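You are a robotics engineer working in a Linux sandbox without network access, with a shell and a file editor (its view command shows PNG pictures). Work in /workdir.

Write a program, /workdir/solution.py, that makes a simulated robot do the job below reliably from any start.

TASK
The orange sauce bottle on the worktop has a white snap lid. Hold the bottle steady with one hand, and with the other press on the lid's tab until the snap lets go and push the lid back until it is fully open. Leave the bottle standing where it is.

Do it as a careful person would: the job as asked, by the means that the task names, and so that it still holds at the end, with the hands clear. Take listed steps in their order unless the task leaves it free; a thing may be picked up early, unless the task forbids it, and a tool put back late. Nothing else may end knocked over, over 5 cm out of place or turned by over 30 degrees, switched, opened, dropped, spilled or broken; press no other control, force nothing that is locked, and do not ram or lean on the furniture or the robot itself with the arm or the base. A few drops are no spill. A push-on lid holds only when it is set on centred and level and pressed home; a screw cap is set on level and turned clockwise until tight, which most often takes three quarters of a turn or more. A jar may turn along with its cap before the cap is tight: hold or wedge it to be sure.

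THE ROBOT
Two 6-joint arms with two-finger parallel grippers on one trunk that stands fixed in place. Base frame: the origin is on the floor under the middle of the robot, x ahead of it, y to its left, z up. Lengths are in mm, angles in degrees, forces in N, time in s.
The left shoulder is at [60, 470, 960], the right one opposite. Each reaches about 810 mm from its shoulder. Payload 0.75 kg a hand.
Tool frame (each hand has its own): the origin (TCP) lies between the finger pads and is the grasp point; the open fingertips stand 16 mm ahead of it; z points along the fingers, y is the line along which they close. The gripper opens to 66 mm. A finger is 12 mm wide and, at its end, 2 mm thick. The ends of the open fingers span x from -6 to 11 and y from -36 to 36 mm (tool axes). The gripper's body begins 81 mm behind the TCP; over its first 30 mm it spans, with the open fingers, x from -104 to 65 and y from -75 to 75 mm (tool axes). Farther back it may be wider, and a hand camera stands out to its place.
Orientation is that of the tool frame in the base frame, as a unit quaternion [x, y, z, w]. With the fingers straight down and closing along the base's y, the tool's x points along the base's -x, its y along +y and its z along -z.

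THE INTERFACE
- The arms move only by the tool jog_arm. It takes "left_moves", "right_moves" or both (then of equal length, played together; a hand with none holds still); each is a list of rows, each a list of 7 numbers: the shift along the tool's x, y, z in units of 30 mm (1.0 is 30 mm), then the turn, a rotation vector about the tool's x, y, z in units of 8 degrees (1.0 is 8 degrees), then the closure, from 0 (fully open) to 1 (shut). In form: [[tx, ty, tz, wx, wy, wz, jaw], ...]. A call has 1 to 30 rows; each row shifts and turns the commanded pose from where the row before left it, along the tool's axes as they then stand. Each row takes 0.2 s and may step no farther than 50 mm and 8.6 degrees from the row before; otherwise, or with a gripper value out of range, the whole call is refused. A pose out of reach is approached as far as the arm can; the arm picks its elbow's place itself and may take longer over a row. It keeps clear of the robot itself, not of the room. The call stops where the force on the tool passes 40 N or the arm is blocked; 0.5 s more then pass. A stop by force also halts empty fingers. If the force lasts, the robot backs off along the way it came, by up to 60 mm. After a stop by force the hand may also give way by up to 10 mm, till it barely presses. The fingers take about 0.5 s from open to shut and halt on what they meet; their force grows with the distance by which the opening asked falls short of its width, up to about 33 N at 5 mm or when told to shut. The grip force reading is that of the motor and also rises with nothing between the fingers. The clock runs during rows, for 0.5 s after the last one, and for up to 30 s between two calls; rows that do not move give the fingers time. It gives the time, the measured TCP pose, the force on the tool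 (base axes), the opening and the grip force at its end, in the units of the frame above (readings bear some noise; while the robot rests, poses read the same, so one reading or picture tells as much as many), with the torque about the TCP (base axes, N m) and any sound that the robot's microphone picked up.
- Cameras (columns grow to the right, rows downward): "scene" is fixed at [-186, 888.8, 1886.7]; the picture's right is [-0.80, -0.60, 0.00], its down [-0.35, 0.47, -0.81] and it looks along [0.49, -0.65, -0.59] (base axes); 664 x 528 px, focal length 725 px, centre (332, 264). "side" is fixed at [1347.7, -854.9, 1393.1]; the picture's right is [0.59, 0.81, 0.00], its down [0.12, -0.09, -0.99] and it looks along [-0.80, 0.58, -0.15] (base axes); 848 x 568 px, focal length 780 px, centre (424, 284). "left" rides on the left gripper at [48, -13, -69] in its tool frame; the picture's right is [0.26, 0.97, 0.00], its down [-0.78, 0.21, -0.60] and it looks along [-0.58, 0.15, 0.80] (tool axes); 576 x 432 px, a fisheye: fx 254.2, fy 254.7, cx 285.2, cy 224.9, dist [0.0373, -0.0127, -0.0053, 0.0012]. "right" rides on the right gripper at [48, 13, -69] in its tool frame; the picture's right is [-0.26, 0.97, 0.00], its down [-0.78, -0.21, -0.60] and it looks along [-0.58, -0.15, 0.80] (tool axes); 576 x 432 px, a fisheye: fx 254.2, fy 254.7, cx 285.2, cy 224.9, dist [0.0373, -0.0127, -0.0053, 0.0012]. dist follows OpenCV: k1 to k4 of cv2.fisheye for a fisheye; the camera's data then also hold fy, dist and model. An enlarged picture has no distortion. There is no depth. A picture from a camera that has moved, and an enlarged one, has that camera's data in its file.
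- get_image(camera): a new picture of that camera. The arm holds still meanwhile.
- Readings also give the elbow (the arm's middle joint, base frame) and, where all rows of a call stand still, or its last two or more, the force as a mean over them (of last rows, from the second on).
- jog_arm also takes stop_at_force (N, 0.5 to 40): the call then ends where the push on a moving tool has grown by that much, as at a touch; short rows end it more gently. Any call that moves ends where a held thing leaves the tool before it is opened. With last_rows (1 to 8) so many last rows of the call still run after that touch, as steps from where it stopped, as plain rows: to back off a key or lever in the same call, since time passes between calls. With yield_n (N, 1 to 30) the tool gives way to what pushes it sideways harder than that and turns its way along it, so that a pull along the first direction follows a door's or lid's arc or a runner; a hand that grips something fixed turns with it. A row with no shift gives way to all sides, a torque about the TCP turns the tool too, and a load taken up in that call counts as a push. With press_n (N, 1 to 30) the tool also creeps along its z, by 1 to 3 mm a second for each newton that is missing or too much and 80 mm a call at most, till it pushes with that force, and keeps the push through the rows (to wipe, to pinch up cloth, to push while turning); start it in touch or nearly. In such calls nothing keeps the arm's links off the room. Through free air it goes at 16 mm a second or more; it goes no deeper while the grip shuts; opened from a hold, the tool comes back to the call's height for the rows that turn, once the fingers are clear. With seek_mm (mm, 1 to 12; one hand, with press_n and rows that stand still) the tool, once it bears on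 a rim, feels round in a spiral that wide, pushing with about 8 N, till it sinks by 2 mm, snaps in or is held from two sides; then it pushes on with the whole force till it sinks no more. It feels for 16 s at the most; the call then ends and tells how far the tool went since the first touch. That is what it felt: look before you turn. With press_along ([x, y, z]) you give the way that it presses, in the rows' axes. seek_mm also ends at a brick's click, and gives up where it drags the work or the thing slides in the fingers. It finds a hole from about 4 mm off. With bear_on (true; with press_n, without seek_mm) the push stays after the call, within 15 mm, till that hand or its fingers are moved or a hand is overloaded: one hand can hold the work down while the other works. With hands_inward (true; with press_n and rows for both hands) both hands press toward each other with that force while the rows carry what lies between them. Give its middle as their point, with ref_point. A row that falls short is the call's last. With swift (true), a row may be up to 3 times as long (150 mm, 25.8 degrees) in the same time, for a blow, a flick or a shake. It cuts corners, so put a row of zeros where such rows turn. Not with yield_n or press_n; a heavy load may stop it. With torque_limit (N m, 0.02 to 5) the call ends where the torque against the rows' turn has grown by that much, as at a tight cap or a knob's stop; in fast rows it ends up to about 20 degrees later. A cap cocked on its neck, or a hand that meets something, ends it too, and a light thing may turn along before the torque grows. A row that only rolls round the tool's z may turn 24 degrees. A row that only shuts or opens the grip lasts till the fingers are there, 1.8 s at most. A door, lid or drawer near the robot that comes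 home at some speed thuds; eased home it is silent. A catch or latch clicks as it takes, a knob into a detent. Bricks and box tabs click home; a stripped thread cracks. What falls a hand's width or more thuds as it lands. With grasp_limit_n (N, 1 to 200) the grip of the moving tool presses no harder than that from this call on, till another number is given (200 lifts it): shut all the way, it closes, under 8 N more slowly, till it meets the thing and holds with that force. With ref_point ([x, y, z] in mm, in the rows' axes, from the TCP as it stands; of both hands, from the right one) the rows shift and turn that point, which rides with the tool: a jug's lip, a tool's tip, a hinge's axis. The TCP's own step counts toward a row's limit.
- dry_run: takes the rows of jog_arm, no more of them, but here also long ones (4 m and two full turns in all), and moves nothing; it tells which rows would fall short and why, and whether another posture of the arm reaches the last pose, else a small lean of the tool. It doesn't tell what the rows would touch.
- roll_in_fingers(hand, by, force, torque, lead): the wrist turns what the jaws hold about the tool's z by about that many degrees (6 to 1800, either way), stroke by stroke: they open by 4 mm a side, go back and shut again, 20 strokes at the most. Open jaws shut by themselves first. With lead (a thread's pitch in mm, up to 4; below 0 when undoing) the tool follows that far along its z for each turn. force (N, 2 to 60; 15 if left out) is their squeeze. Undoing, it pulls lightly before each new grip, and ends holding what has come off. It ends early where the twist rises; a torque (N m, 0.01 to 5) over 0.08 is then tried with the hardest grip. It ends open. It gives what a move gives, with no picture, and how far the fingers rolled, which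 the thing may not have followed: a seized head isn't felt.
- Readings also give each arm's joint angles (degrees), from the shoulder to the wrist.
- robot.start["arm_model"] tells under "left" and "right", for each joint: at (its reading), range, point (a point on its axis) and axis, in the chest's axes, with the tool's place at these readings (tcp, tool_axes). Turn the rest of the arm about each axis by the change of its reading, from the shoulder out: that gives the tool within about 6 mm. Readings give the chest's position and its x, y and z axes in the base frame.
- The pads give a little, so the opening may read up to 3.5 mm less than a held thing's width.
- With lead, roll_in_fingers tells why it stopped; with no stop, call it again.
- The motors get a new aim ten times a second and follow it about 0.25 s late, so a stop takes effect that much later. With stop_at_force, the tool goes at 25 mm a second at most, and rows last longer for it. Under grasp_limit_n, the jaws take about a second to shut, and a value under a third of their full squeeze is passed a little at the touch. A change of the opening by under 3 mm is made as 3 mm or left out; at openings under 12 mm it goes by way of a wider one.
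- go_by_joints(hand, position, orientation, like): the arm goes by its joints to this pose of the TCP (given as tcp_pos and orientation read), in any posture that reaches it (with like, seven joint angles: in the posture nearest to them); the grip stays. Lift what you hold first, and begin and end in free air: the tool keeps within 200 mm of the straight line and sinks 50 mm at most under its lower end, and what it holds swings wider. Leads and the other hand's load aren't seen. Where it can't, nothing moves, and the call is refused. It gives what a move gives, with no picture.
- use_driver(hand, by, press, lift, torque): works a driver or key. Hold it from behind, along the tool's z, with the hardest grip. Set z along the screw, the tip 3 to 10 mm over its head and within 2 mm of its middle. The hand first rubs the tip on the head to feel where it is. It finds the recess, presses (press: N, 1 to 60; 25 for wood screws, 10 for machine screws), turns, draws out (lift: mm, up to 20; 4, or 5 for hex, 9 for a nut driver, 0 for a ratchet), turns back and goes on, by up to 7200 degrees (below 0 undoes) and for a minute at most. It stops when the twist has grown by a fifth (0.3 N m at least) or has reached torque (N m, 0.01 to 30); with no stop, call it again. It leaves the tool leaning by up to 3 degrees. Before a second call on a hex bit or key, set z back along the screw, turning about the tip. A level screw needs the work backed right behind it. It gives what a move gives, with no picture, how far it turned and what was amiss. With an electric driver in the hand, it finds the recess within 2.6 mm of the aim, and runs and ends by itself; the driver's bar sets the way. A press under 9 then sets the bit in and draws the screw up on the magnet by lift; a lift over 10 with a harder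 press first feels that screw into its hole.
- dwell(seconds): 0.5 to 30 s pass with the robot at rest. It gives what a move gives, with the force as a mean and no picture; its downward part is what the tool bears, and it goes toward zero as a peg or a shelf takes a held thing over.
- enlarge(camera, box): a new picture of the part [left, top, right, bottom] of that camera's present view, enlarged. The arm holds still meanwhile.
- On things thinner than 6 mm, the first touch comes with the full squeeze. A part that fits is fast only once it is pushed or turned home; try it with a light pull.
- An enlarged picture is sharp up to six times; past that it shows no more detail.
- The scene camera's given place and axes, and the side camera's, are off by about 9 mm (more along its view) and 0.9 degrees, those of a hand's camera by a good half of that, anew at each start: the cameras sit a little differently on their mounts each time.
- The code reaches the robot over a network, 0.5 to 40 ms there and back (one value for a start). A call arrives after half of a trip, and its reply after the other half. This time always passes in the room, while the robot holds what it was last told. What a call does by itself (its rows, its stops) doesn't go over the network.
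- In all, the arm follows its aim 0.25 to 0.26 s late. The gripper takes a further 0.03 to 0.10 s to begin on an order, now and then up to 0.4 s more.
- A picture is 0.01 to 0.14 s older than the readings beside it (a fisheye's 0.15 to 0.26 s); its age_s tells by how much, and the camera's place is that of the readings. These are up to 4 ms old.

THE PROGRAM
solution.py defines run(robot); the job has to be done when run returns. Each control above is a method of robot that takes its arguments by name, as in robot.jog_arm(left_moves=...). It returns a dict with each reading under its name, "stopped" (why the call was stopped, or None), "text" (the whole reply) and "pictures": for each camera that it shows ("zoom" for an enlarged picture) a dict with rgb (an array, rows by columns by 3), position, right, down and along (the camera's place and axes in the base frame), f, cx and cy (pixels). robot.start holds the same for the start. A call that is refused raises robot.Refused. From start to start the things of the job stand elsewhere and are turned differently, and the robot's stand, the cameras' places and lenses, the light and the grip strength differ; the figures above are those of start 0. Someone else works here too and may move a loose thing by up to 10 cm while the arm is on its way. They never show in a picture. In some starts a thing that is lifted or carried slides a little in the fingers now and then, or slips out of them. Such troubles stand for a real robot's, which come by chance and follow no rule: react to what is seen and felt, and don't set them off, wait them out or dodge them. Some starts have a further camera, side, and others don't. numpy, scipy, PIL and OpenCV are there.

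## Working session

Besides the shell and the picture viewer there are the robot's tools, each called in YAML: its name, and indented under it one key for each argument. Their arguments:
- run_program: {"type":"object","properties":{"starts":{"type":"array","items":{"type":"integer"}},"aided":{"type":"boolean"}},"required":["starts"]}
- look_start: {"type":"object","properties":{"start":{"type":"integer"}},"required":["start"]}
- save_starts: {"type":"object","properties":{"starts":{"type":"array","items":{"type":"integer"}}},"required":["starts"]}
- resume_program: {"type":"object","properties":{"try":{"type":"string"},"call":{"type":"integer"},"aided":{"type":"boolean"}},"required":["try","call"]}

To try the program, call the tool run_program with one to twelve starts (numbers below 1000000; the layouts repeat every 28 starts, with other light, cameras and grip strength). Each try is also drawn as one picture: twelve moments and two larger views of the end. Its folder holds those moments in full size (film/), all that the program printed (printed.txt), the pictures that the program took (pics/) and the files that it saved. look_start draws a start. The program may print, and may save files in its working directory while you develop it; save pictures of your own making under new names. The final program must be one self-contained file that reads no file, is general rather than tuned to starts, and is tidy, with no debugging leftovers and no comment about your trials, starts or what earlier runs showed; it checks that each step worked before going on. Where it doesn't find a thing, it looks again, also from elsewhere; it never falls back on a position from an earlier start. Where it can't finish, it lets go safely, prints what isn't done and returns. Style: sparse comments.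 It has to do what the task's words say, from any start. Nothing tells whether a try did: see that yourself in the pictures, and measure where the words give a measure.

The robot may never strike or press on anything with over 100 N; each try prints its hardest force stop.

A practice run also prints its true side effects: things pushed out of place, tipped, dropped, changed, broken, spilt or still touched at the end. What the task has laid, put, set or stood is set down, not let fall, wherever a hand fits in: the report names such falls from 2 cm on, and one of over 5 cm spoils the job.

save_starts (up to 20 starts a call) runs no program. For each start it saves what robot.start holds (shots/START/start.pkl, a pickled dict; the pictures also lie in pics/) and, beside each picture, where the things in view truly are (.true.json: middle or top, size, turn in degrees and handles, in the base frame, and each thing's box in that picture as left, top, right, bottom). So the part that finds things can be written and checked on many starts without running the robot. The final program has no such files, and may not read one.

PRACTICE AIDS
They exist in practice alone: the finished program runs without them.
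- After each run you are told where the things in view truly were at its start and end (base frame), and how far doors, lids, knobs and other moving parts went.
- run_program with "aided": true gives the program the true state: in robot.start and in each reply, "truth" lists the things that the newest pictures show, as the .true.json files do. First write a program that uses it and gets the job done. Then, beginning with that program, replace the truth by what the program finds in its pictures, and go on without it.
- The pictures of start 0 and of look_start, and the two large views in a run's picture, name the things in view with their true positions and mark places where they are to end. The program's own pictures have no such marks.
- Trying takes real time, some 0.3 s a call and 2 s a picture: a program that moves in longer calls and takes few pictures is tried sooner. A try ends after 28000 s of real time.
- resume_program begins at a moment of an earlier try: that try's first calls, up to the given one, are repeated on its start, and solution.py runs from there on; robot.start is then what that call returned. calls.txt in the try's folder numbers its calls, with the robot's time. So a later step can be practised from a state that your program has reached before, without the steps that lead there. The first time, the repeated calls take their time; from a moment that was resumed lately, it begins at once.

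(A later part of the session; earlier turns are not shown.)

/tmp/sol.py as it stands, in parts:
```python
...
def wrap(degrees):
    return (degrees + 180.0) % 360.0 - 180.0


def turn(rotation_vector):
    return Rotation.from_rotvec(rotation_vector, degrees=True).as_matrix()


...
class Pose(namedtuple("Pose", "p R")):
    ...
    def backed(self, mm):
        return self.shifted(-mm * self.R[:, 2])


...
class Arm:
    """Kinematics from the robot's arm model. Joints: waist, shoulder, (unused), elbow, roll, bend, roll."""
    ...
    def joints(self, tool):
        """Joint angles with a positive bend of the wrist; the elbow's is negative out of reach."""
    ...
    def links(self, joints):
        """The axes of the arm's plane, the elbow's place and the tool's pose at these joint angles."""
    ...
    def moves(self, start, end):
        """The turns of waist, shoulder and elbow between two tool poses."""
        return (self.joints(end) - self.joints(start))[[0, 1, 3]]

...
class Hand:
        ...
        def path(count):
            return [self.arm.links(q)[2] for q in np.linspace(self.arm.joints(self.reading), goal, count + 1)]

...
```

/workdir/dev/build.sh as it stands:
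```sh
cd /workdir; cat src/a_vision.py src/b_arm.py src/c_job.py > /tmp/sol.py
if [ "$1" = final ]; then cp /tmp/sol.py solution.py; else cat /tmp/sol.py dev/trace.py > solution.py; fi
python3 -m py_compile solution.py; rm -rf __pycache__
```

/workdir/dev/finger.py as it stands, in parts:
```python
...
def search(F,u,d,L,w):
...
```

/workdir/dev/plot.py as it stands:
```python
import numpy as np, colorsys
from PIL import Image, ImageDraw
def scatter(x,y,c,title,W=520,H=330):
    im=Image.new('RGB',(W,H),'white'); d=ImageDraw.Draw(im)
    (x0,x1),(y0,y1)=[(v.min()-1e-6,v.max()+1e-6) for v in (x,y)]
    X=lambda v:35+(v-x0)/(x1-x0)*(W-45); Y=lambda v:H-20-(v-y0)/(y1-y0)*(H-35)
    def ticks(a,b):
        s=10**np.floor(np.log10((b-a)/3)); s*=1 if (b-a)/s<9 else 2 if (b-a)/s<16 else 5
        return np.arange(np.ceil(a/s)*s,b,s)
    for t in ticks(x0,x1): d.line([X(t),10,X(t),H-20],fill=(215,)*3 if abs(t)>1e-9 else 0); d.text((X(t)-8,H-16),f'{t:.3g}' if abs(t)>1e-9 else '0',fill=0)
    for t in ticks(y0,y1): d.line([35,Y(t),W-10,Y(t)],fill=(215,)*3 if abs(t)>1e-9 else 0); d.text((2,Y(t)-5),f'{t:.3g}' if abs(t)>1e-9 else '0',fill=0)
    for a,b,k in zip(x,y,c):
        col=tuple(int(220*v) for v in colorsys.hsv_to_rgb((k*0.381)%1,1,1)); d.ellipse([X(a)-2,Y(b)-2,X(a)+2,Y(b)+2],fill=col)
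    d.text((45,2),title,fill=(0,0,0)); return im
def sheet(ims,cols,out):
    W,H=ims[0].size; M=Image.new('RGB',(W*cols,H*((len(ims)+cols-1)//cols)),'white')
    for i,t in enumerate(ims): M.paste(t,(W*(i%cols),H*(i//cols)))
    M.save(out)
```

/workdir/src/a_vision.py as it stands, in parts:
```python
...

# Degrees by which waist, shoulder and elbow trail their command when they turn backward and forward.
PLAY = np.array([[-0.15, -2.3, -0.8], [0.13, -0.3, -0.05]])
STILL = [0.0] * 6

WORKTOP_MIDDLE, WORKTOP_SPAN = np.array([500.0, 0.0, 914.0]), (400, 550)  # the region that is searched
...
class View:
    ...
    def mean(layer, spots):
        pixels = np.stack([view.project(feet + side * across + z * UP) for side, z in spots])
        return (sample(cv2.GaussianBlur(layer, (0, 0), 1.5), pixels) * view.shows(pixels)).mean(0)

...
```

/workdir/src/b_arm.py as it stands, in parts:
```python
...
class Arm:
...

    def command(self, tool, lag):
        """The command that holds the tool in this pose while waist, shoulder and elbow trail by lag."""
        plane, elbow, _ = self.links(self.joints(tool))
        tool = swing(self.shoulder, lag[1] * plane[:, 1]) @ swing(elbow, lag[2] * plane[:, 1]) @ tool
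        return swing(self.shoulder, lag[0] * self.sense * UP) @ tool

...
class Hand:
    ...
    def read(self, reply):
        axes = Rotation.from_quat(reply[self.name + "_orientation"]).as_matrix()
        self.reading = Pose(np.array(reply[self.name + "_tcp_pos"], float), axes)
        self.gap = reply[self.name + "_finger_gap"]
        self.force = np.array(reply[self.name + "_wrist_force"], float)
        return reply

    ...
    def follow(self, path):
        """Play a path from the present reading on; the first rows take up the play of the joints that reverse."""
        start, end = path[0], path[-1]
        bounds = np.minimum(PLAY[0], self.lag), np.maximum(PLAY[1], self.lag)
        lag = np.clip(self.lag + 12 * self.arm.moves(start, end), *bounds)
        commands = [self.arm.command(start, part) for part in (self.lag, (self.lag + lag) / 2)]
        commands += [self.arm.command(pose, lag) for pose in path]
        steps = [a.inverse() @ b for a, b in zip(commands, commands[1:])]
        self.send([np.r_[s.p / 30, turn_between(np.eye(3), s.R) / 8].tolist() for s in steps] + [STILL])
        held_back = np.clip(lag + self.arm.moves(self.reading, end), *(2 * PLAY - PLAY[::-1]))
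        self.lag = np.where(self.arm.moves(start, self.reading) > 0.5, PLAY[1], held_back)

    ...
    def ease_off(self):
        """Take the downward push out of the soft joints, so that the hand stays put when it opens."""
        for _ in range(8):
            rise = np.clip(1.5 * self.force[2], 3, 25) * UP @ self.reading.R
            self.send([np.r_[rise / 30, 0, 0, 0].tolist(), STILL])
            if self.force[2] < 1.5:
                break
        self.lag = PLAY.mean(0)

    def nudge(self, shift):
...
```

View /workdir/runs/021_start41/film.png

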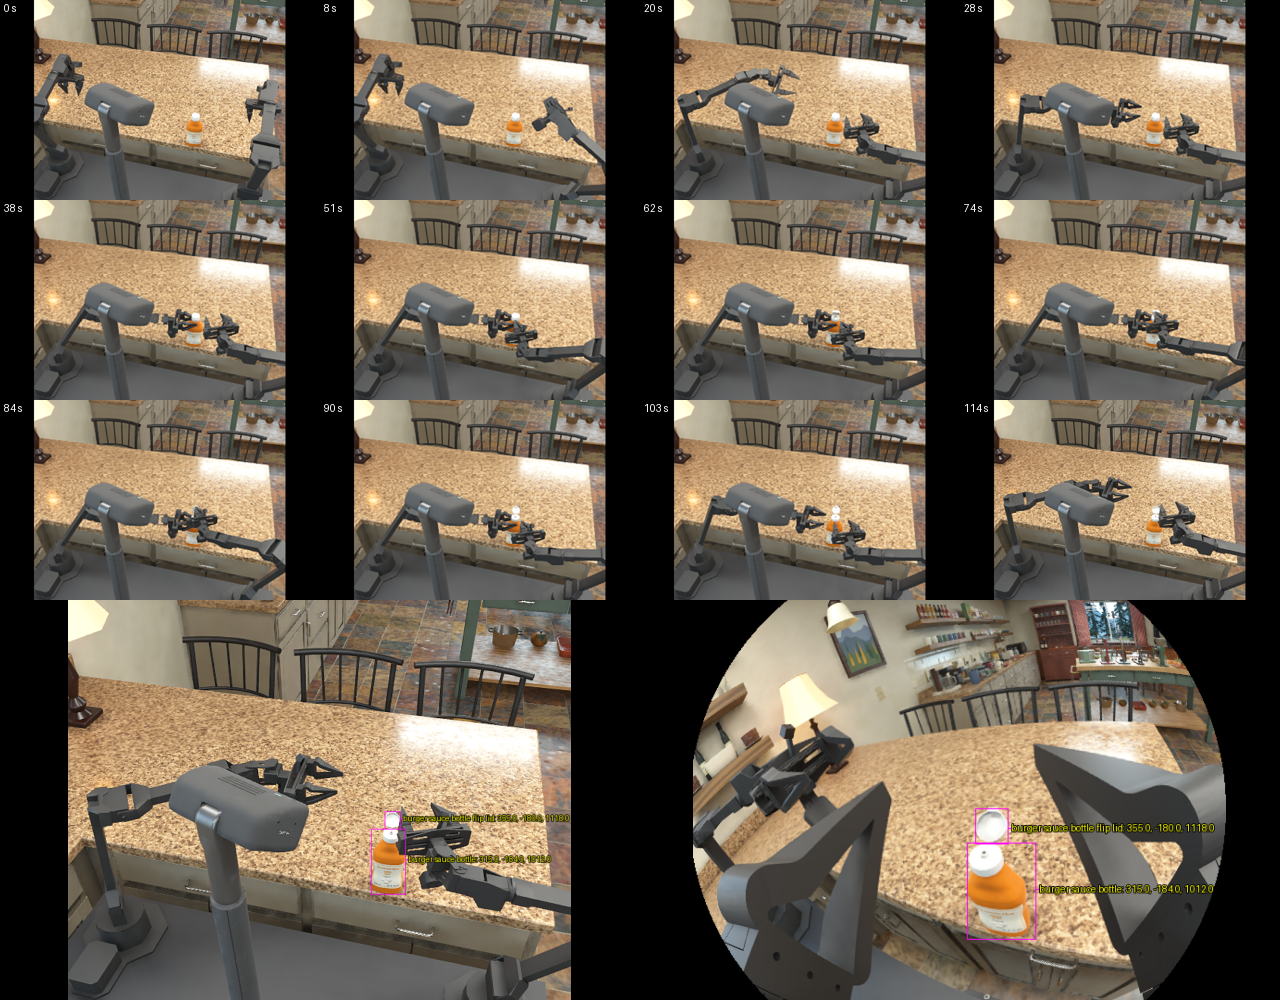

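```bash
cd /workdir && cat > dev/t22.py <<'E'
import sys,pickle,re,numpy as np
sys.path.insert(0,'/tmp')
from sol import *
np.set_printoptions(precision=1,suppress=True,linewidth=200)
d,name,n0,n1=sys.argv[1],sys.argv[2],int(sys.argv[3]),int(sys.argv[4])
L=pickle.load(open(d+'/log.pkl','rb')); st=L[0]['reply']
T={int(l[1:4]):l for l in open(d+'/trace.txt') if ' jog ' in l}
arm=Arm(st,name); cmd=Pose(np.array([300.,470 if name=='left' else -470,1160]),Rotation.from_quat([0,1,0,0]).as_matrix()); prev=None
for e in L:
    if e['tag']!='call': continue
    a,r=e['args'],e['reply']
    if name+'_moves' not in a: continue
    c0=cmd
    for row in a[name+'_moves']: cmd=cmd@Pose(30*np.array(row[:3]),turn(8*np.array(row[3:6])))
    tool=Pose(np.array(r[name+'_tcp_pos']),Rotation.from_quat(r[name+'_orientation']).as_matrix())
    if n0<=e['n']<=n1 and prev is not None: print(e['n'],'dq',arm.moves(prev,tool),'lag',wrap(arm.joints(cmd)-arm.joints(tool))[[0,1,3,4,5,6]],T.get(e['n'],'')[20:-8])
    prev=tool
E
python3 dev/t22.py runs/021_start69 right 24 62; python3 dev/t22.py runs/021_start47 right 30 62
```

```text
25 dq [ 0.9 11.   1.6] lag [ 0.3 -0.3  0.3 -0.4 -0.1  0.3] tip [ 57.   18.1 229.8] err [-0.8 -2.4  3.7] F [ 3.4 -0.1  4.8] lag [ 0.1 -0.3 -0.1]
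28 dq [-0.  -0.1  0.3] lag [ 0.3 -0.2 -0.1 -0.1  0.3 -0. ] 
29 dq [-4.5  9.9  3.6] lag [-0.   0.1  0.2 -0.5  0.6  0.7] tip [ 41.9  -0.9 197.1] err [-0.  -0.2  1.5] F [-0.1  0.9  6.9] lag [-0.2 -0.3 -0.1]
31 dq [0.  1.4 0.5] lag [ 0.5  0.2 -0.1  0.1  0.6  0.2] tip [ 41.4  -1.7 195.6] err [-0.6 -1.  -0.1] F [1.5 1.2 6.5] lag [ 0.3 -0.3 -0. ]
33 dq [-3.6  1.6 -0.4] lag [ 0.1 -0.  -0.8 -0.1 -0.1  0. ] tip [ 27.1  -1.  190.8] err [-0.9 -0.6  1.1] F [ -4.  -10.6  -1.5] lag [-0.3 -0.3 -0.4]
35 dq [-2.  -0.2 -0.5] lag [-0.1 -1.2 -0.8  0.  -0.5 -0.2] tip [ 21.1  -3.6 194.7] err [ 0.1 -3.1  4.9] F [-2.8  4.  -6.1] lag [-0.4 -1.9  0. ]
36 dq [-0.1 -0.4 -0. ] lag [-0.3 -1.5  0.1 -0.3 -0.6  0.1] tip [ 20.9  -2.4 195.4] err [-0.1 -1.8  5.7] F [-1.4 11.5 -2.4] lag [-0.4 -2.2  0.7]
37 dq [-0.7 -0.   1.1] lag [ 0.3  0.  -0.2  0.3 -0.1 -0.2] tip [ 19.7   0.2 188.9] err [-1.3  0.9 -0.7] F [0.5 0.2 4.5] lag [ 0.1 -0.7 -0.1]
38 dq [ 0.6  0.5 -0.4] lag [ 0.2 -0.  -0.7  0.1  0.3  0. ] tip [ 21.   -3.1 187.3] err [ 0.  -2.3 -2.1] F [  2.  -10.2  -0.7] lag [ 0.1 -0.3 -0.6]
40 dq [ 0.  -1.1 -0.9] lag [-0.1 -1.8 -0.7 -0.2 -0.4 -0.1] tip [ 20.3  -1.8 197.5] err [-0.4 -0.6  3.8] F [ -2.1   2.5 -11.8] lag [-0.4 -2.6 -0.2]
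41 dq [-0.6 -1.4 -1.2] lag [ 0.4 -1.2 -0.8  0.2  0.5 -0.3] tip [ 18.9  -2.  209.2] err [-1.5 -0.2  5.6] F [-3.2  1.6 -7.9] lag [ 0.1 -2.  -0.3]
42 dq [-0.6 -3.2 -4.4] lag [-0.2 -1.3 -0.8 -0.  -0.7 -0.1] tip [ 15.4   0.2 223.9] err [0.3 1.4 6.4] F [-0.8  0.8 -8.5] lag [-0.4 -2.1 -0.3]
43 dq [-0.6  0.8  0.1] lag [-0.1 -0.1 -0.1 -0.1 -0.3 -0.1] tip [ 13.8  -4.7 215.6] err [-1.2 -3.1 -1.5] F [-2.6  2.1  4.8] lag [-0.3 -0.3  0.4]
44 dq [-1.4 -1.6 -1.2] lag [-0.4 -1.2 -0.9 -0.2 -0.5 -0.2] tip [ 10.   -0.  231.7] err [1.8 1.3 8.3] F [-1.9  2.6 -7.5] lag [-0.4 -1.4 -0.4]
45 dq [-0.5  1.  -0.2] lag [-0.2 -0.2  0.   0.1 -0.6 -0.3] tip [  6.9  -2.  227.7] err [-1.3 -0.6  4.4] F [-2.9 -0.1  3.9] lag [-0.3 -0.3  0.5]
46 dq [-1.9 -0.1 -0.8] lag [-0.   0.1 -0.9  0.2  0.  -0.2] tip [  0.7  -2.3 230.6] err [ 0.  -0.8  3.7] F [-5.5 -8.  -3.5] lag [-0.1 -0.  -0.4]
47 dq [ 4.2 -2.4 -0.7] lag [-0.1 -1.3 -0.6 -0.1 -0.3 -0.1] tip [ 17.3  -0.9 246. ] err [1.6 1.2 9.2] F [ 2.5  3.3 -7. ] lag [ 0.1 -1.5 -0.1]
48 dq [ 9.7 -6.7  6.4] lag [ 0.8 -0.8 -0.2  0.4  1.  -0.4] tip [ 55.7  23.3 234.3] err [-2.2  2.8  8. ] F [ 3.3 10.3  1.5] lag [ 0.1 -1.  -0.1]
49 dq [1.6 1.2 0.1] lag [ 0.3  0.  -0.1 -0.   0.2 -0.1] tip [ 58.8  21.9 227.3] err [1.  1.3 1.2] F [ 3.2 -2.   3.5] lag [ 0.1 -0.3  0.1]
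50 dq [ 0.1  0.3 -0. ] lag [ 0.3 -0.2 -0.1  0.1 -0.1 -0.3] 
53 dq [ 0. -0.  0.] lag [ 0.2 -0.2 -0.2  0.1  0.1 -0.1] 
54 dq [-8.9  6.1 -4.2] lag [ 0.2 -0.  -1.   0.1  0.1 -0. ] tip [ 24.7   0.2 225.4] err [-0.9  1.6  1.8] F [ -3.7 -10.2  -3.7] lag [ 0.1 -0.3 -0.7]
55 dq [-4.5  1.3 -0.8] lag [-0.1  0.1 -1.1 -0.  -0.1 -0.2] tip [  7.8  -0.5 223.9] err [0.3 0.9 0.4] F [-5.7 -8.9 -3.3] lag [-0.2 -0.3 -0.8]
56 dq [-2.   0.5 -1.3] lag [-0.2  0.1 -0.9 -0.6 -0.2  0.2] tip [ -0.4  -1.3 227.4] err [0.1 0.1 0.3] F [-5.9 -9.7 -4.2] lag [-0.3 -0.3 -0.6]
57 dq [-2.2  0.6 -0.7] lag [-0.  -0.1 -0.9  0.3 -0.1 -0.1] tip [ -8.6  -2.7 230.8] err [-0.6 -1.2  1.4] F [-5.3 -8.  -1.6] lag [-0.2 -0.3 -0.7]
58 dq [-1.5  0.1 -0.7] lag [-0.2  0.1 -1.1  0.4 -0.2 -0.2] tip [-14.5  -1.6 232.6] err [ 0.9 -0.1  1. ] F [-5.  -8.7 -3.7] lag [-0.4 -0.1 -0.9]
59 dq [-1.9  1.1 -0.7] lag [-0.2 -0.2 -1.1  0.3 -0.9 -0.4] tip [-24.   -0.6 231. ] err [-0.8  0.7 -0.8] F [-4.6 -8.6 -2.8] lag [-0.4 -0.3 -0.8]
60 dq [-1.7  0.7 -0.9] lag [-0.4 -0.3 -0.6 -0.6 -0.9  0.2] tip [-31.3  -2.5 231.3] err [-0.1 -1.   0.4] F [-5.9 -8.8 -3.8] lag [-0.4 -0.3 -0.4]
61 dq [-2.2  0.7  0.1] lag [-0.1 -0.1 -0.3 -0.  -0.2 -0.2] tip [-39.2  -2.3 229.7] err [-0.1 -0.7  1.3] F [-1.2  1.8  3.5] lag [-0.1 -0.3 -0. ]
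62 dq [-1.2  1.2  0. ] lag [-0.1 -0.  -0.3  0.3 -0.2 -0.5] tip [-46.1  -1.6 225.3] err [ 0.3 -0.1  1.9] F [-1.6 -0.5  4.8] lag [-0.2 -0.3  0. ]
31 dq [0.  0.1 0.2] lag [-0.1 -0.5  0.5  0.6  0.5 -0.4] 
32 dq [3.4 5.5 0.8] lag [ 0.1 -0.4  0.6 -0.1  0.9  0.3] tip [ 41.5  -0.9 196. ] err [-0.5 -0.2  0.4] F [1.7 1.9 5.9] lag [ 0.1 -0.3 -0.1]
34 dq [ 0.5  2.9 -3. ] lag [ 0.1 -0.4 -0.2  0.1  0.6  0.2] tip [ 29.2  -2.9 189.2] err [ 1.2 -2.1 -0.5] F [-13.2 -10.8  -0.2] lag [ 0.1 -0.3 -1.2]
36 dq [ 0.   1.3 -2. ] lag [-0.1 -0.2 -0.8 -0.4 -0.   0.8] tip [ 23.4  -2.5 188. ] err [ 2.3 -1.8 -1.7] F [-13.3 -14.   -0.6] lag [-0.2 -0.3 -1.6]
37 dq [-0.   0.2 -1. ] lag [-0.2 -0.1 -0.7 -0.2  0.5  0.7] tip [ 20.7  -1.3 189.9] err [-0.2 -0.5  0.4] F [-12.4 -13.1   0. ] lag [-0.3 -0.2 -1.4]
39 dq [-0.2 -0.1 -1. ] lag [-0.  -2.5 -0.2  1.   0.4 -0.4] tip [ 19.3  -1.9 193.3] err [-0.8 -0.  -2. ] F [-1.6 -2.  -6.7] lag [-0.3 -2.6 -1.2]
41 dq [-0.   0.  -0.5] lag [-0.  -2.9 -0.4  0.7  0.2  0.1] tip [ 19.1  -2.2 194. ] err [-0.1 -0.8 -5.7] F [-1.2 -2.2 -8.9] lag [-0.4 -2.8 -1.6]
43 dq [-0.  -0.1 -0.3] lag [-0.  -3.1 -0.7  0.5  0.1  0.3] tip [ 19.7  -1.6 195.1] err [ 0.5 -0.5 -5.6] F [ 0.   0.1 -9.8] lag [-0.4 -3.  -1.6]
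45 dq [-0.1 -0.  -0.6] lag [ 0.1 -3.4 -0.8  1.1  0.3 -0.1] tip [ 19.   -0.8 195.2] err [-0.1  0.4 -6.4] F [ -1.1  -2.9 -13. ] lag [-0.4 -3.3 -1.6]
47 dq [-0.  -0.1 -0.6] lag [ 0.1 -3.7 -0.8  1.6  0.4 -0.5] tip [ 19.   -1.4 196.9] err [ 0.1 -0.8 -4.8] F [ -2.1  -3.1 -12.7] lag [-0.4 -3.5 -1.6]
48 dq [-0.  -1.1 -1.2] lag [ 0.  -2.9 -0.2  0.8  0.2 -0.2] tip [ 20.3  -1.2 218.1] err [ 1.1  0.1 14.8] F [ 1.4  0.1 -7.9] lag [-0.4 -2.7 -1. ]
49 dq [ 0.1 -1.1  2. ] lag [ 0.  -2.8  0.3 -0.4  0.4  0.9] tip [ 25.7  -0.5 216.5] err [ 0.4  0.5 -1.6] F [15.6 14.9 -1.7] lag [-0.4 -2.6 -0.1]
50 dq [-0.1  1.1 -0.5] lag [-0.1 -0.4 -0.3  0.9  0.4 -0.4] tip [ 23.2  -3.2 210.3] err [ 0.7 -2.3  1.6] F [-13.3 -11.6  -0.4] lag [-0.4 -0.3 -0.6]
51 dq [ 0.   0.2 -5.9] lag [-0.1 -0.1 -0.4  0.6  0.1 -0.5] tip [ 16.2  -2.9 222.2] err [ 1.1 -1.2  4.8] F [-12.9 -13.   -0.5] lag [-0.4  0.  -0.8]
52 dq [-0.   0.1 -0.3] lag [-0.1  0.1 -0.1  0.5 -0.3 -0.4] tip [ 15.6  -2.8 222.4] err [ 0.5 -1.1  5. ] F [-13.1 -13.8   1.7] lag [-0.4  0.2 -0.5]
53 dq [ 0.1  1.7 -2.6] lag [-0.1 -0.2 -0.7  0.2  0.2  0.3] tip [  7.   -0.7 217.1] err [-1.   0.9 -5.9] F [-13.8 -12.6  -0.2] lag [-0.4 -0.3 -1.1]
54 dq [-0.1 -0.1 -0.1] lag [-0.2 -2.4 -0.9  1.6  0.7 -1. ] tip [  7.4   0.1 217.3] err [-0.6  1.6 -5.5] F [ 1.   1.5 -7.1] lag [-0.4 -2.5 -1.3]
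55 dq [-0.1  1.4 -3.7] lag [ 0.1 -0.3 -0.6  1.1  0.3 -0.7] tip [  0.3  -1.7 229. ] err [-0.3  0.   2.1] F [-14.7 -13.2  -1.4] lag [-0.1 -0.3 -1. ]
56 dq [ 0.1 -3.1  4.7] lag [ 0.  -2.6  0.2  0.9  0.3 -0.5] tip [ 14.7  -3.3 229.7] err [-0.6 -1.6 -5.2] F [17.6 14.3 -0.4] lag [-0.2 -2.7 -0.1]
57 dq [-3.1 -8.4 13.8] lag [-0.1 -2.4  0.2  0.9  0.3 -0.6] tip [ 57.4  21.8 227.6] err [ 0.5 -1.   1.6] F [14.9 13.7  0. ] lag [-0.3 -2.5 -0.1]
58 dq [ 0.  -0.1  0.2] lag [-0.1 -2.3 -0.   1.   0.3 -0.7] 
61 dq [ 0. -0.  0.] lag [-0.1 -2.3 -0.   1.1  0.4 -0.9] 
62 dq [ 3.3  6.1 -8.3] lag [ 0.2 -0.2 -1.  -0.9  0.1  1.5] tip [ 26.8  -4.8 223. ] err [-0.  -3.   0.1] F [-11.2 -14.6  -0.6] lag [ 0.1 -0.3 -0.9]
```

```bash
cd /workdir && cat > dev/t23.py <<'E'
import sys,pickle,glob,numpy as np
sys.path.insert(0,'/tmp'); sys.path.insert(0,'dev')
from sol import *
from plot import *
np.set_printoptions(precision=3,suppress=True,linewidth=200)
rows=[]
for fi,f in enumerate(sorted(glob.glob('runs/01[4-9]*/log.pkl')+glob.glob('runs/020*/log.pkl'))):
    try: L=pickle.load(open(f,'rb')); st=L[0]['reply']
    except Exception as e: continue
    for name in ('left','right'):
        arm=Arm(st,name); cmd=None; prev=None
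        for e in L:
            if e.get('tag')!='call': continue
            a,r=e['args'],e['reply']
            if e['name']=='go_by_joints':
                if a['hand']!=name: continue
                cmd=Pose(np.array(a['position']),Rotation.from_quat(a['orientation']).as_matrix())
            elif name+'_moves' in a:
                if 'press_n' in a or r['stopped']: cmd=None
                if cmd is None: continue
                for row in a[name+'_moves']: cmd=cmd@Pose(30*np.array(row[:3]),turn(8*np.array(row[3:6])))
            else: continue
            tool=Pose(np.array(r[name+'_tcp_pos']),Rotation.from_quat(r[name+'_orientation']).as_matrix())
            plane,elbow,_=arm.links(arm.joints(tool))
            com=tool.backed(120).p
            if prev is not None: rows.append((fi,*arm.moves(prev,tool),*arm.moves(tool,cmd),(tool.p-arm.shoulder)@plane[:,0],(com-arm.shoulder)@plane[:,0],(com-elbow)@plane[:,0],(elbow-arm.shoulder)@plane[:,0]))
            prev=tool
D=np.array(rows); print(D.shape); pickle.dump(D,open('/tmp/play.pkl','wb'))
fi,m,l,g=D[:,0].astype(int),D[:,1:4],D[:,4:7],D[:,7:]
for j in range(3):
    for s in (-1,1):
        k=s*m[:,j]>.5
        for nm,cols in (('const',[]),('tcp',[0]),('com',[1]),('fore',[2]),('fore+elbow',[2,3])):
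            X=np.c_[np.ones(k.sum()),g[k][:,cols]/1000]; w=np.ones(k.sum())
            for _ in range(8):
                c=np.linalg.lstsq(X*w[:,None],l[k,j]*w,rcond=None)[0]; r=l[k,j]-X@c; w=1/np.sqrt(1+(r/.3)**2)
            print(j,s,nm,k.sum(),c,'mad',(1.48*np.median(np.abs(r))).round(3),'sd',r.std().round(3))
k=np.abs(m[:,1])>.5; k2=np.abs(m[:,2])>.5
sheet([scatter(g[k,1],np.clip(l[k,1],-4,1),fi[k],'shoulder vs com'),scatter(g[k2,2],np.clip(l[k2,2],-2,1),fi[k2],'elbow vs fore')],2,'/tmp/p.png')
E
python3 dev/t23.py
```

```text
(2212, 11)
0 -1 const 351 [-0.164] mad 0.096 sd 0.136
0 -1 tcp 351 [-0.186  0.037] mad 0.097 sd 0.136
0 -1 com 351 [-0.183  0.038] mad 0.097 sd 0.136
0 -1 fore 351 [-0.164 -0.001] mad 0.096 sd 0.136
0 -1 fore+elbow 351 [-0.168 -0.011  0.047] mad 0.097 sd 0.136
0 1 const 574 [0.159] mad 0.106 sd 0.119
0 1 tcp 574 [0.135 0.041] mad 0.106 sd 0.118
0 1 com 574 [0.134 0.05 ] mad 0.107 sd 0.118
0 1 fore 574 [ 0.2  -0.12] mad 0.104 sd 0.119
0 1 fore+elbow 574 [ 0.201 -0.167  0.09 ] mad 0.109 sd 0.118
1 -1 const 451 [-2.538] mad 0.327 sd 0.412
1 -1 tcp 451 [-0.347 -3.693] mad 0.22 sd 0.371
1 -1 com 451 [-0.093 -4.857] mad 0.173 sd 0.325
1 -1 fore 451 [-2.653  0.336] mad 0.33 sd 0.411
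1 -1 fore+elbow 451 [-0.479 -3.743 -4.877] mad 0.181 sd 0.321
1 1 const 855 [-0.219] mad 0.195 sd 0.254
1 1 tcp 855 [ 0.479 -1.156] mad 0.165 sd 0.242
1 1 com 855 [ 0.479 -1.387] mad 0.163 sd 0.237
1 1 fore 855 [ 0.547 -2.194] mad 0.183 sd 0.252
1 1 fore+elbow 855 [ 0.096 -0.171 -1.657] mad 0.163 sd 0.235
2 -1 const 951 [-0.878] mad 0.256 sd 0.272
2 -1 tcp 951 [-0.412 -0.761] mad 0.25 sd 0.267
2 -1 com 951 [-0.552 -0.635] mad 0.247 sd 0.27
2 -1 fore 951 [-0.071 -2.313] mad 0.255 sd 0.267
2 -1 fore+elbow 951 [-0.11  -2.105 -0.206] mad 0.253 sd 0.267
2 1 const 569 [0.029] mad 0.258 sd 0.296
2 1 tcp 569 [-0.07   0.177] mad 0.256 sd 0.296
2 1 com 569 [-0.021  0.105] mad 0.256 sd 0.296
2 1 fore 569 [-0.166  0.563] mad 0.259 sd 0.296
2 1 fore+elbow 569 [-0.173  0.56   0.064] mad 0.258 sd 0.296
```

View /tmp/p.png

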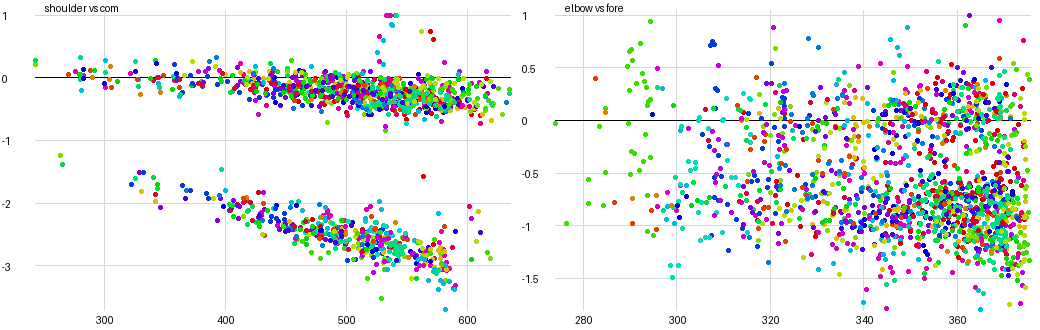

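```bash
cd /workdir && python3 - <<'E'
def sub(path, old, new):
    s=open(path).read(); assert s.count(old)==1,(path,old,s.count(old)); open(path,'w').write(s.replace(old,new))
a,b,c='src/a_vision.py','src/b_arm.py','src/c_job.py'
sub(a,'''# Degrees by which waist, shoulder and elbow trail their command when they turn backward and forward.
PLAY = np.array([[-0.15, -2.3, -0.8], [0.13, -0.3, -0.05]])
''','''# Degrees by which waist, shoulder and elbow trail their command when they turn backward and forward.
PLAY = np.array([[-0.15, 0.05, -0.8], [0.15, 0.45, -0.02]])
PLAY_PER_METRE = np.array([[0.0, -4.9, 0.0], [0.0, -1.4, 0.0]])  # of the hand's distance from the waist
''')
sub(b,'''    def command(self, tool, lag):''','''    def play(self, tool):
        return PLAY + PLAY_PER_METRE * np.linalg.norm((tool.backed(120).p - self.shoulder)[:2]) / 1000

    def command(self, tool, lag):''')
sub(b,'''        bounds = np.minimum(PLAY[0], self.lag), np.maximum(PLAY[1], self.lag)
        lag = np.clip(self.lag + 12 * self.arm.moves(start, end), *bounds)
''','''        low, high = self.arm.play(end)
        lag = np.clip(self.lag + 12 * self.arm.moves(start, end), np.minimum(low, self.lag), np.maximum(high, self.lag))
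''')
sub(b,'''*(2 * PLAY - PLAY[::-1]))
        self.lag = np.where(self.arm.moves(start, self.reading) > 0.5, PLAY[1], held_back)''','''2 * low - high, 2 * high - low)
        self.lag = np.where(self.arm.moves(start, self.reading) > 0.5, high, held_back)''')
sub(b,"        self.lag = PLAY.mean(0)\n","        self.lag = self.arm.play(self.reading).mean(0)\n")
E
grep -n "PLAY" src/*.py; awk 'length>120' src/*.py; sh dev/build.sh; grep -h -A3 "ease_off" runs/021_*/trace.txt | cut -c1-150
```

```text
src/a_vision.py:32:PLAY = np.array([[-0.15, 0.05, -0.8], [0.15, 0.45, -0.02]])
src/a_vision.py:33:PLAY_PER_METRE = np.array([[0.0, -4.9, 0.0], [0.0, -1.4, 0.0]])  # of the hand's distance from the waist
src/b_arm.py:65:        return PLAY + PLAY_PER_METRE * np.linalg.norm((tool.backed(120).p - self.shoulder)[:2]) / 1000
[ 72  94.2]   ease_off r tip [ 14.3  -6.2 169.8] F [-5.3 -1.5  0.8] gap 51.3  LNone
[ 73  95.7]   grip r tip [ 14.4  -6.4 168.1] F [-4.6 -2.4  2.6] gap 65.9  LNone
[ 74  97.2]   jog r tip [  1.5  -2.5 164.3] err [ 0.8 -2.  -8.5] F [14.   7.  -4.1] lag [-0.1 -3.2 -0.1]  LNone
[ 75  98.5]   jog r tip [  0.1  -1.1 173.2] err [-0.5 -0.7  0.2] F [13.3  5.9 -4.2] lag [-0.  -3.1 -0.2]  LNone
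--
[ 70  94.7]   ease_off l tip [  0.1  15.9 168.7] F [-6.5 16.5  1.4] gap 40.9  LNone
[ 71  97.0]   grip l tip [  0.3  16.  168.3] F [ 0.1  2.1 -1.6] gap 66.0  LNone
[ 72  98.5]   jog l tip [ -0.5   4.  151.9] err [ -0.5   3.  -20.5] F [  8.4 -21.3  -2.9] lag [-0.3 -3.8 -0.1]  LNone
[ 73 100.1]   jog l tip [  0.3   0.  172. ] err [ 0.4 -0.7 -1. ] F [ 10.1 -22.5  -2.8] lag [-0.4 -3.5 -0.1]  LNone
--
[ 84 106.4]   ease_off r tip [-12.7 -11.  170. ] F [-13.  -15.3  -0.1] gap 47.5  LNone
[ 85 108.0]   grip r tip [-12.2 -12.5 170.7] F [-10.8 -11.4   0.7] gap 66.0  LNone
[ 86 109.5]   jog r tip [ -3.   -2.  159.7] err [ -2.5  -1.4 -13.1] F [18.7 18.1 -4. ] lag [-0.1 -3.6 -0.1]  LNone
[ 87 110.9]   jog r tip [  0.1  -0.7 173.8] err [ 0.6 -0.3  0.7] F [19.1 15.3 -4.8] lag [-0.  -3.4 -0.1]  LNone
--
[ 84 111.0]   ease_off l tip [ -1.3  14.1 167.1] F [-4.8  4.7 -0.1] gap 42.0  LNone
[ 85 113.4]   grip l tip [ -1.3  14.  167.8] F [ 1.  -1.3  2.1] gap 66.0  LNone
[ 86 114.8]   jog l tip [  2.5   4.2 162.2] err [  2.4   3.3 -10.4] F [ 14.1 -11.5  -4.8] lag [-0.4 -3.2 -0.1]  LNone
[ 87 116.1]   jog l tip [  0.4   0.9 172. ] err [ 0.2  0.2 -1. ] F [ 15.5 -11.6  -2.3] lag [-0.4 -3.2  0.1]  LNone
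--
[ 72  97.6]   ease_off l tip [  7.7 -13.5 167.2] F [-5.5  6.   0.9] gap 48.3  LNone
[ 73 100.0]   grip l tip [  6.6 -14.  167.3] F [-0.2 -1.7 -0.6] gap 65.8  LNone
[ 74 101.6]   jog l tip [  3.4  -2.1 155.7] err [  2.8  -1.5 -16.8] F [ 16.9 -24.3  -4.7] lag [ 0.4 -3.4 -0.1]  LNone
[ 75 103.1]   jog l tip [  1.3  -0.4 170.7] err [ 0.7  0.1 -2.3] F [  7.2 -11.5  -6. ] lag [ 0.4 -3.7 -0.2]  LNone
--
[ 75  99.0]   ease_off l tip [  1.4  15.8 170.6] F [-1.6  7.2  0.7] gap 40.2  LNone
[ 76 100.9]   grip l tip [  1.9  15.7 170.3] F [-1.4  3.7 -1.2] gap 66.0  LNone
[ 77 102.4]   jog l tip [ -1.6   2.4 158.2] err [ -1.4   1.5 -14.4] F [  9.9 -21.3  -3.3] lag [-0.2 -3.2 -0.1]  LNone
[ 78 103.7]   jog l tip [ -0.9   2.6 172.3] err [-0.9  1.9 -0.8] F [-0.2  0.3 -7.3] lag [-0.2 -3.7 -0.2]  LNone
```

```bash
cd /workdir && grep -h -B1 -A3 "ease_off" runs/020_start4[02346]/trace.txt | cut -c1-150; python3 - <<'E'
import pickle,numpy as np,sys
sys.path.insert(0,'/tmp')
from sol import *
np.set_printoptions(precision=1,suppress=True,linewidth=200)
for d,name,n0,n1 in (('021_start41','left',66,76),('021_start58','left',68,77)):
    L=pickle.load(open(f'runs/{d}/log.pkl','rb'))
    for e in L:
        if e['tag']=='call' and (n0<=e['n']<=n1 or 'press_n' in e['args']) and name+'_moves' in e['args']:
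            r=e['reply']; rows=np.array(e['args'][name+'_moves'])
            print(d,e['n'],'sum',30*rows[:,:3].sum(0),8*rows[:,3:6].sum(0),'p',np.array(r[name+'_tcp_pos']),'q',np.array(r[name+'_joint angles']),'F',r[name+'_wrist_force'])
E
```

```text
[ 71  75.3] == open_lid   LNone
[ 76  80.1]   ease_off r tip [ 14.1   9.5 171.4] F [-4.8 -3.7  0.3] gap 49.3  LNone
[ 77  82.1]   grip r tip [ 14.1   9.5 171.4] F [ 0.1  1.8 -0.4] gap 66.1  LNone
[ 78  83.4]   jog r tip [  1.2   0.9 161.2] err [  0.4   0.4 -11.4] F [15.  11.9 -4.4] lag [-0.1 -2.2 -0.1]  LNone
[ 79  84.5]   jog r tip [  1.   -0.1 171.7] err [ 0.3 -0.4 -1.3] F [ 5.1  2.9 -3.9] lag [ 0.1 -2.2 -0.8]  LNone
--
[ 68  72.5] == open_lid   LNone
[ 72  76.5]   ease_off l tip [ 14.   11.3 169.3] F [-6.1  4.5  0.5] gap 48.8  LNone
[ 73  78.0]   grip l tip [ 14.5  11.2 166.7] F [-9.   5.6  1.1] gap 65.8  LNone
[ 74  79.4]   jog l tip [  1.3   3.9 156.5] err [  0.8   3.2 -16.2] F [ 18.6 -11.5  -3.5] lag [-0.1 -2.2 -0.1]  LNone
[ 75  80.7]   jog l tip [ -0.2   0.1 174.7] err [-0.7 -0.3  1.6] F [ 1.6 -2.2 -7.5] lag [-0.  -2.2 -0.8]  LNone
--
[ 70  72.8] == open_lid   LNone
[ 72  75.0]   ease_off r tip [  7.1 -13.5 169.3] F [-2.4 -4.1  1.1] gap 43.8  LNone
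[ 73  76.6]   grip r tip [  7.4 -13.9 166. ] F [ 0.6 -0.7  3.1] gap 65.8  LNone
[ 74  77.9]   jog r tip [  0.9  -1.1 165.8] err [ 0.6 -0.3 -7. ] F [ 9.2  6.8 -5.3] lag [-0.1 -2.2 -0.1]  LNone
[ 75  79.1]   jog r tip [  0.8  -0.4 173.1] err [0.5 0.2 0.1] F [ 2.3 -1.  -9.2] lag [ 0.2 -2.2 -0.7]  LNone
--
[ 73  79.3] == open_lid   LNone
[ 77  83.3]   ease_off l tip [ 16.1   7.3 171.9] F [-3.4  4.5  0.4] gap 49.5  LNone
[ 78  84.8]   grip l tip [ 17.    6.2 171.3] F [ 1.1 -5.3  2.9] gap 65.7  LNone
[ 79  86.1]   jog l tip [  2.9   0.4 158.7] err [  2.1   0.  -13.9] F [ 10.2 -18.   -4.1] lag [ 0.1 -2.2 -0.1]  LNone
[ 80  87.2]   jog l tip [ -0.3   0.8 173.5] err [-0.9  0.2  0.6] F [ 2.3 -0.7 -7.6] lag [-0.  -2.2 -0.6]  LNone
--
[ 67  72.1] == open_lid   LNone
[ 71  76.0]   ease_off l tip [ 12.7 -10.5 169.9] F [-0.6  2.4  0.2] gap 49.6  LNone
[ 72  77.6]   grip l tip [ 13.1 -10.6 168. ] F [0.3 0.9 1.4] gap 65.5  LNone
[ 73  78.9]   jog l tip [ -0.3  -3.1 167.5] err [-0.9 -2.6 -5.4] F [ 10.8 -10.2  -4.3] lag [-0.3 -2.2 -0.1]  LNone
[ 74  80.0]   jog l tip [  2.2   2.3 174.4] err [1.6 2.6 1.3] F [ 2.  -2.5 -8.1] lag [-0.1 -2.2 -0.6]  LNone
021_start41 22 sum [0. 0. 0.] [0. 0. 0.] p [ 309.9 -182.3 1071. ] q [ 62.2  37.3   0.   72.  128.9  32.4  48.6] F [3.7, -6.3, 16.7]
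021_start41 68 sum [25.   0.6  0.9] [0. 0. 0.] p [ 310.  -182.3 1070.7] q [ 62.1  37.2   0.   71.9 127.6  32.   49.9] F [-4.0, 9.9, 8.7]
021_start41 69 sum [13.   0.3  0.4] [0. 0. 0.] p [ 310.4 -183.4 1071.2] q [ 62.1  37.1   0.   71.1 124.9  30.9  52.5] F [-4.2, 13.1, 4.1]
021_start41 70 sum [6.1 0.1 0.1] [0. 0. 0.] p [ 310.2 -184.5 1071.4] q [ 62.2  37.1   0.   70.6 123.1  30.1  54.2] F [-6.5, 16.5, 1.4]
021_start41 71 sum [0. 0. 0.] [0. 0. 0.] p [ 310.  -184.6 1071. ] q [ 62.2  37.1   0.   70.5 122.7  30.1  54.4] F [0.1, 2.1, -1.6]
021_start41 72 sum [ 13.8  -0.5 -18.2] [-1.2  0.1  1.3] p [ 310.4 -172.2 1055.4] q [ 61.1  35.9   0.   74.3 120.   31.7  54.8] F [8.4, -21.3, -2.9]
021_start41 73 sum [20.3  0.8 -3.7] [-0.1  2.1  0.1] p [ 309.2 -168.6 1074.9] q [ 61.1  34.2   0.   74.7 121.3  32.   54.4] F [10.1, -22.5, -2.8]
021_start41 74 sum [  0.6  -0.4 -17.2] [-0.5  0.1  0.2] p [ 309.5 -152.1 1075.9] q [ 59.9  31.7   0.   79.2 122.5  35.   51.9] F [9.3, -20.2, -2.2]
021_start41 75 sum [ -0.4   0.7 -30.7] [ 0.2 -0.5 -0.1] p [ 308.7 -121.2 1077.7] q [ 58.1  26.4   0.   87.4 123.4  37.5  50.2] F [8.7, -17.9, -2.4]
021_start41 76 sum [115.7   0.6 -35.6] [0.2 0.8 0.7] p [ 305.   -82.5 1188.7] q [ 55.7  14.2   0.   85.  103.7  34.2  73.4] F [0.3, -0.3, -8.0]
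021_start58 23 sum [0. 0. 0.] [0. 0. 0.] p [ 487.9 -140.  1071.6] q [  60.4   47.5    0.    54.1 -125.8   25.6  -54. ] F [6.8, -9.6, 13.4]
021_start58 68 sum [20.1 -0.4  1.2] [0. 0. 0.] p [ 488.5 -140.3 1071.5] q [  60.4   47.6    0.    53.6 -124.2   25.4  -55.7] F [-11.9, 16.4, 8.3]
021_start58 69 sum [12.4 -0.3  0.7] [0. 0. 0.] p [ 489.  -141.5 1071.5] q [  60.4   47.7    0.    52.9 -121.1   24.4  -58.7] F [-7.2, 9.8, 4.8]
021_start58 70 sum [ 7.2 -0.2  0.3] [0. 0. 0.] p [ 489.2 -142.2 1071.5] q [  60.4   47.7    0.    52.4 -118.7   23.6  -61.1] F [-10.3, 13.8, 3.1]
021_start58 71 sum [ 4.6 -0.1  0.1] [0. 0. 0.] p [ 489.3 -142.5 1071.5] q [  60.4   47.7    0.    52.1 -117.2   23.3  -62.6] F [-10.3, 13.6, 2.6]
021_start58 72 sum [ 3.9 -0.1  0.1] [0. 0. 0.] p [ 489.5 -142.4 1071.5] q [  60.4   47.7    0.    51.9 -116.3   23.2  -63.3] F [-5.5, 6.0, 0.9]
021_start58 73 sum [0. 0. 0.] [0. 0. 0.] p [ 488.6 -143.  1071.6] q [  60.4   47.7    0.    51.9 -116.3   23.1  -63.7] F [-0.2, -1.7, -0.6]
021_start58 74 sum [ 15.7  -2.9 -16.5] [-0.   0.9 -2. ] p [ 482.9 -132.1 1060.4] q [  60.4   44.8    0.    58.6 -120.9   24.3  -55.5] F [16.9, -24.3, -4.7]
021_start58 75 sum [18.8  1.6 -2.5] [0.1 1.9 0.7] p [ 480.6 -131.  1074.9] q [  60.7   43.8    0.    58.6 -121.3   25.1  -56.3] F [7.2, -11.5, -6.0]
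021_start58 76 sum [  1.3   0.4 -18.5] [-0.3  0.1  0.1] p [ 465.5 -119.5 1080.4] q [  61.3   39.5    0.    65.9 -127.1   27.1  -50.4] F [14.9, -24.0, -2.5]
021_start58 77 sum [ -2.4  -0.3 -29.4] [ 0.4 -0.3 -0.4] p [ 443.  -100.4 1078.7] q [  62.7   34.1    0.    75.9 -130.8   31.6  -44.6] F [12.0, -21.8, -2.8]
```

```bash
cd /workdir && python3 - <<'E'
def sub(path, old, new):
    s=open(path).read(); assert s.count(old)==1,(path,old,s.count(old)); open(path,'w').write(s.replace(old,new))
sub('src/b_arm.py',"        self.lag = self.arm.play(self.reading).mean(0)\n","        low, high = self.arm.play(self.reading)\n        self.lag = np.array([0.0, high[1], low[2]])\n")
E
sh dev/build.sh; cat > dev/stats.py <<'E'
import re,glob,sys,numpy as np
np.set_printoptions(precision=1,suppress=True,linewidth=200)
for f in sorted(sum((glob.glob(f'/workdir/runs/{a}*/trace.txt') for a in sys.argv[1:]),[])):
    L=open(f).read().split('\n')
    E=np.array([np.array(m[1].split(),float) for m in (re.search(r'jog.* err \[(.*?)\]',x) for x in L) if m])
    after=[re.search(r'err \[(.*?)\]',L[i+2])[1].split()[2] for i,x in enumerate(L) if 'ease_off' in x and 'err' in L[i+2]]
    lids=[' '.join(x.split()[-3::2]) for x in L if '  lid ' in x]
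    tr=np.array([(float(m[1]),float(m[2])) for m in (re.search(r'track q (\S+) (\S+)',x) for x in L) if m])
    se=[' '.join(m.groups()) for m in (re.search(r'search q (\S+) (\S+) lead (\S+)',x) for x in L) if m]
    print(f[14:-10],'jogs',len(E),'mad',np.median(np.abs(E),0),'wd',after,'track min %.2f %.2f'%(tr.sum(1).min(),tr.max(1).min()),'lid',' | '.join(lids),' S',' | '.join(se),[x[13:90] for x in L if 'TEXT' in x or 'TROUBLE' in x or 'REFUSED' in x][:3])
E
```

```text
(no output)
```

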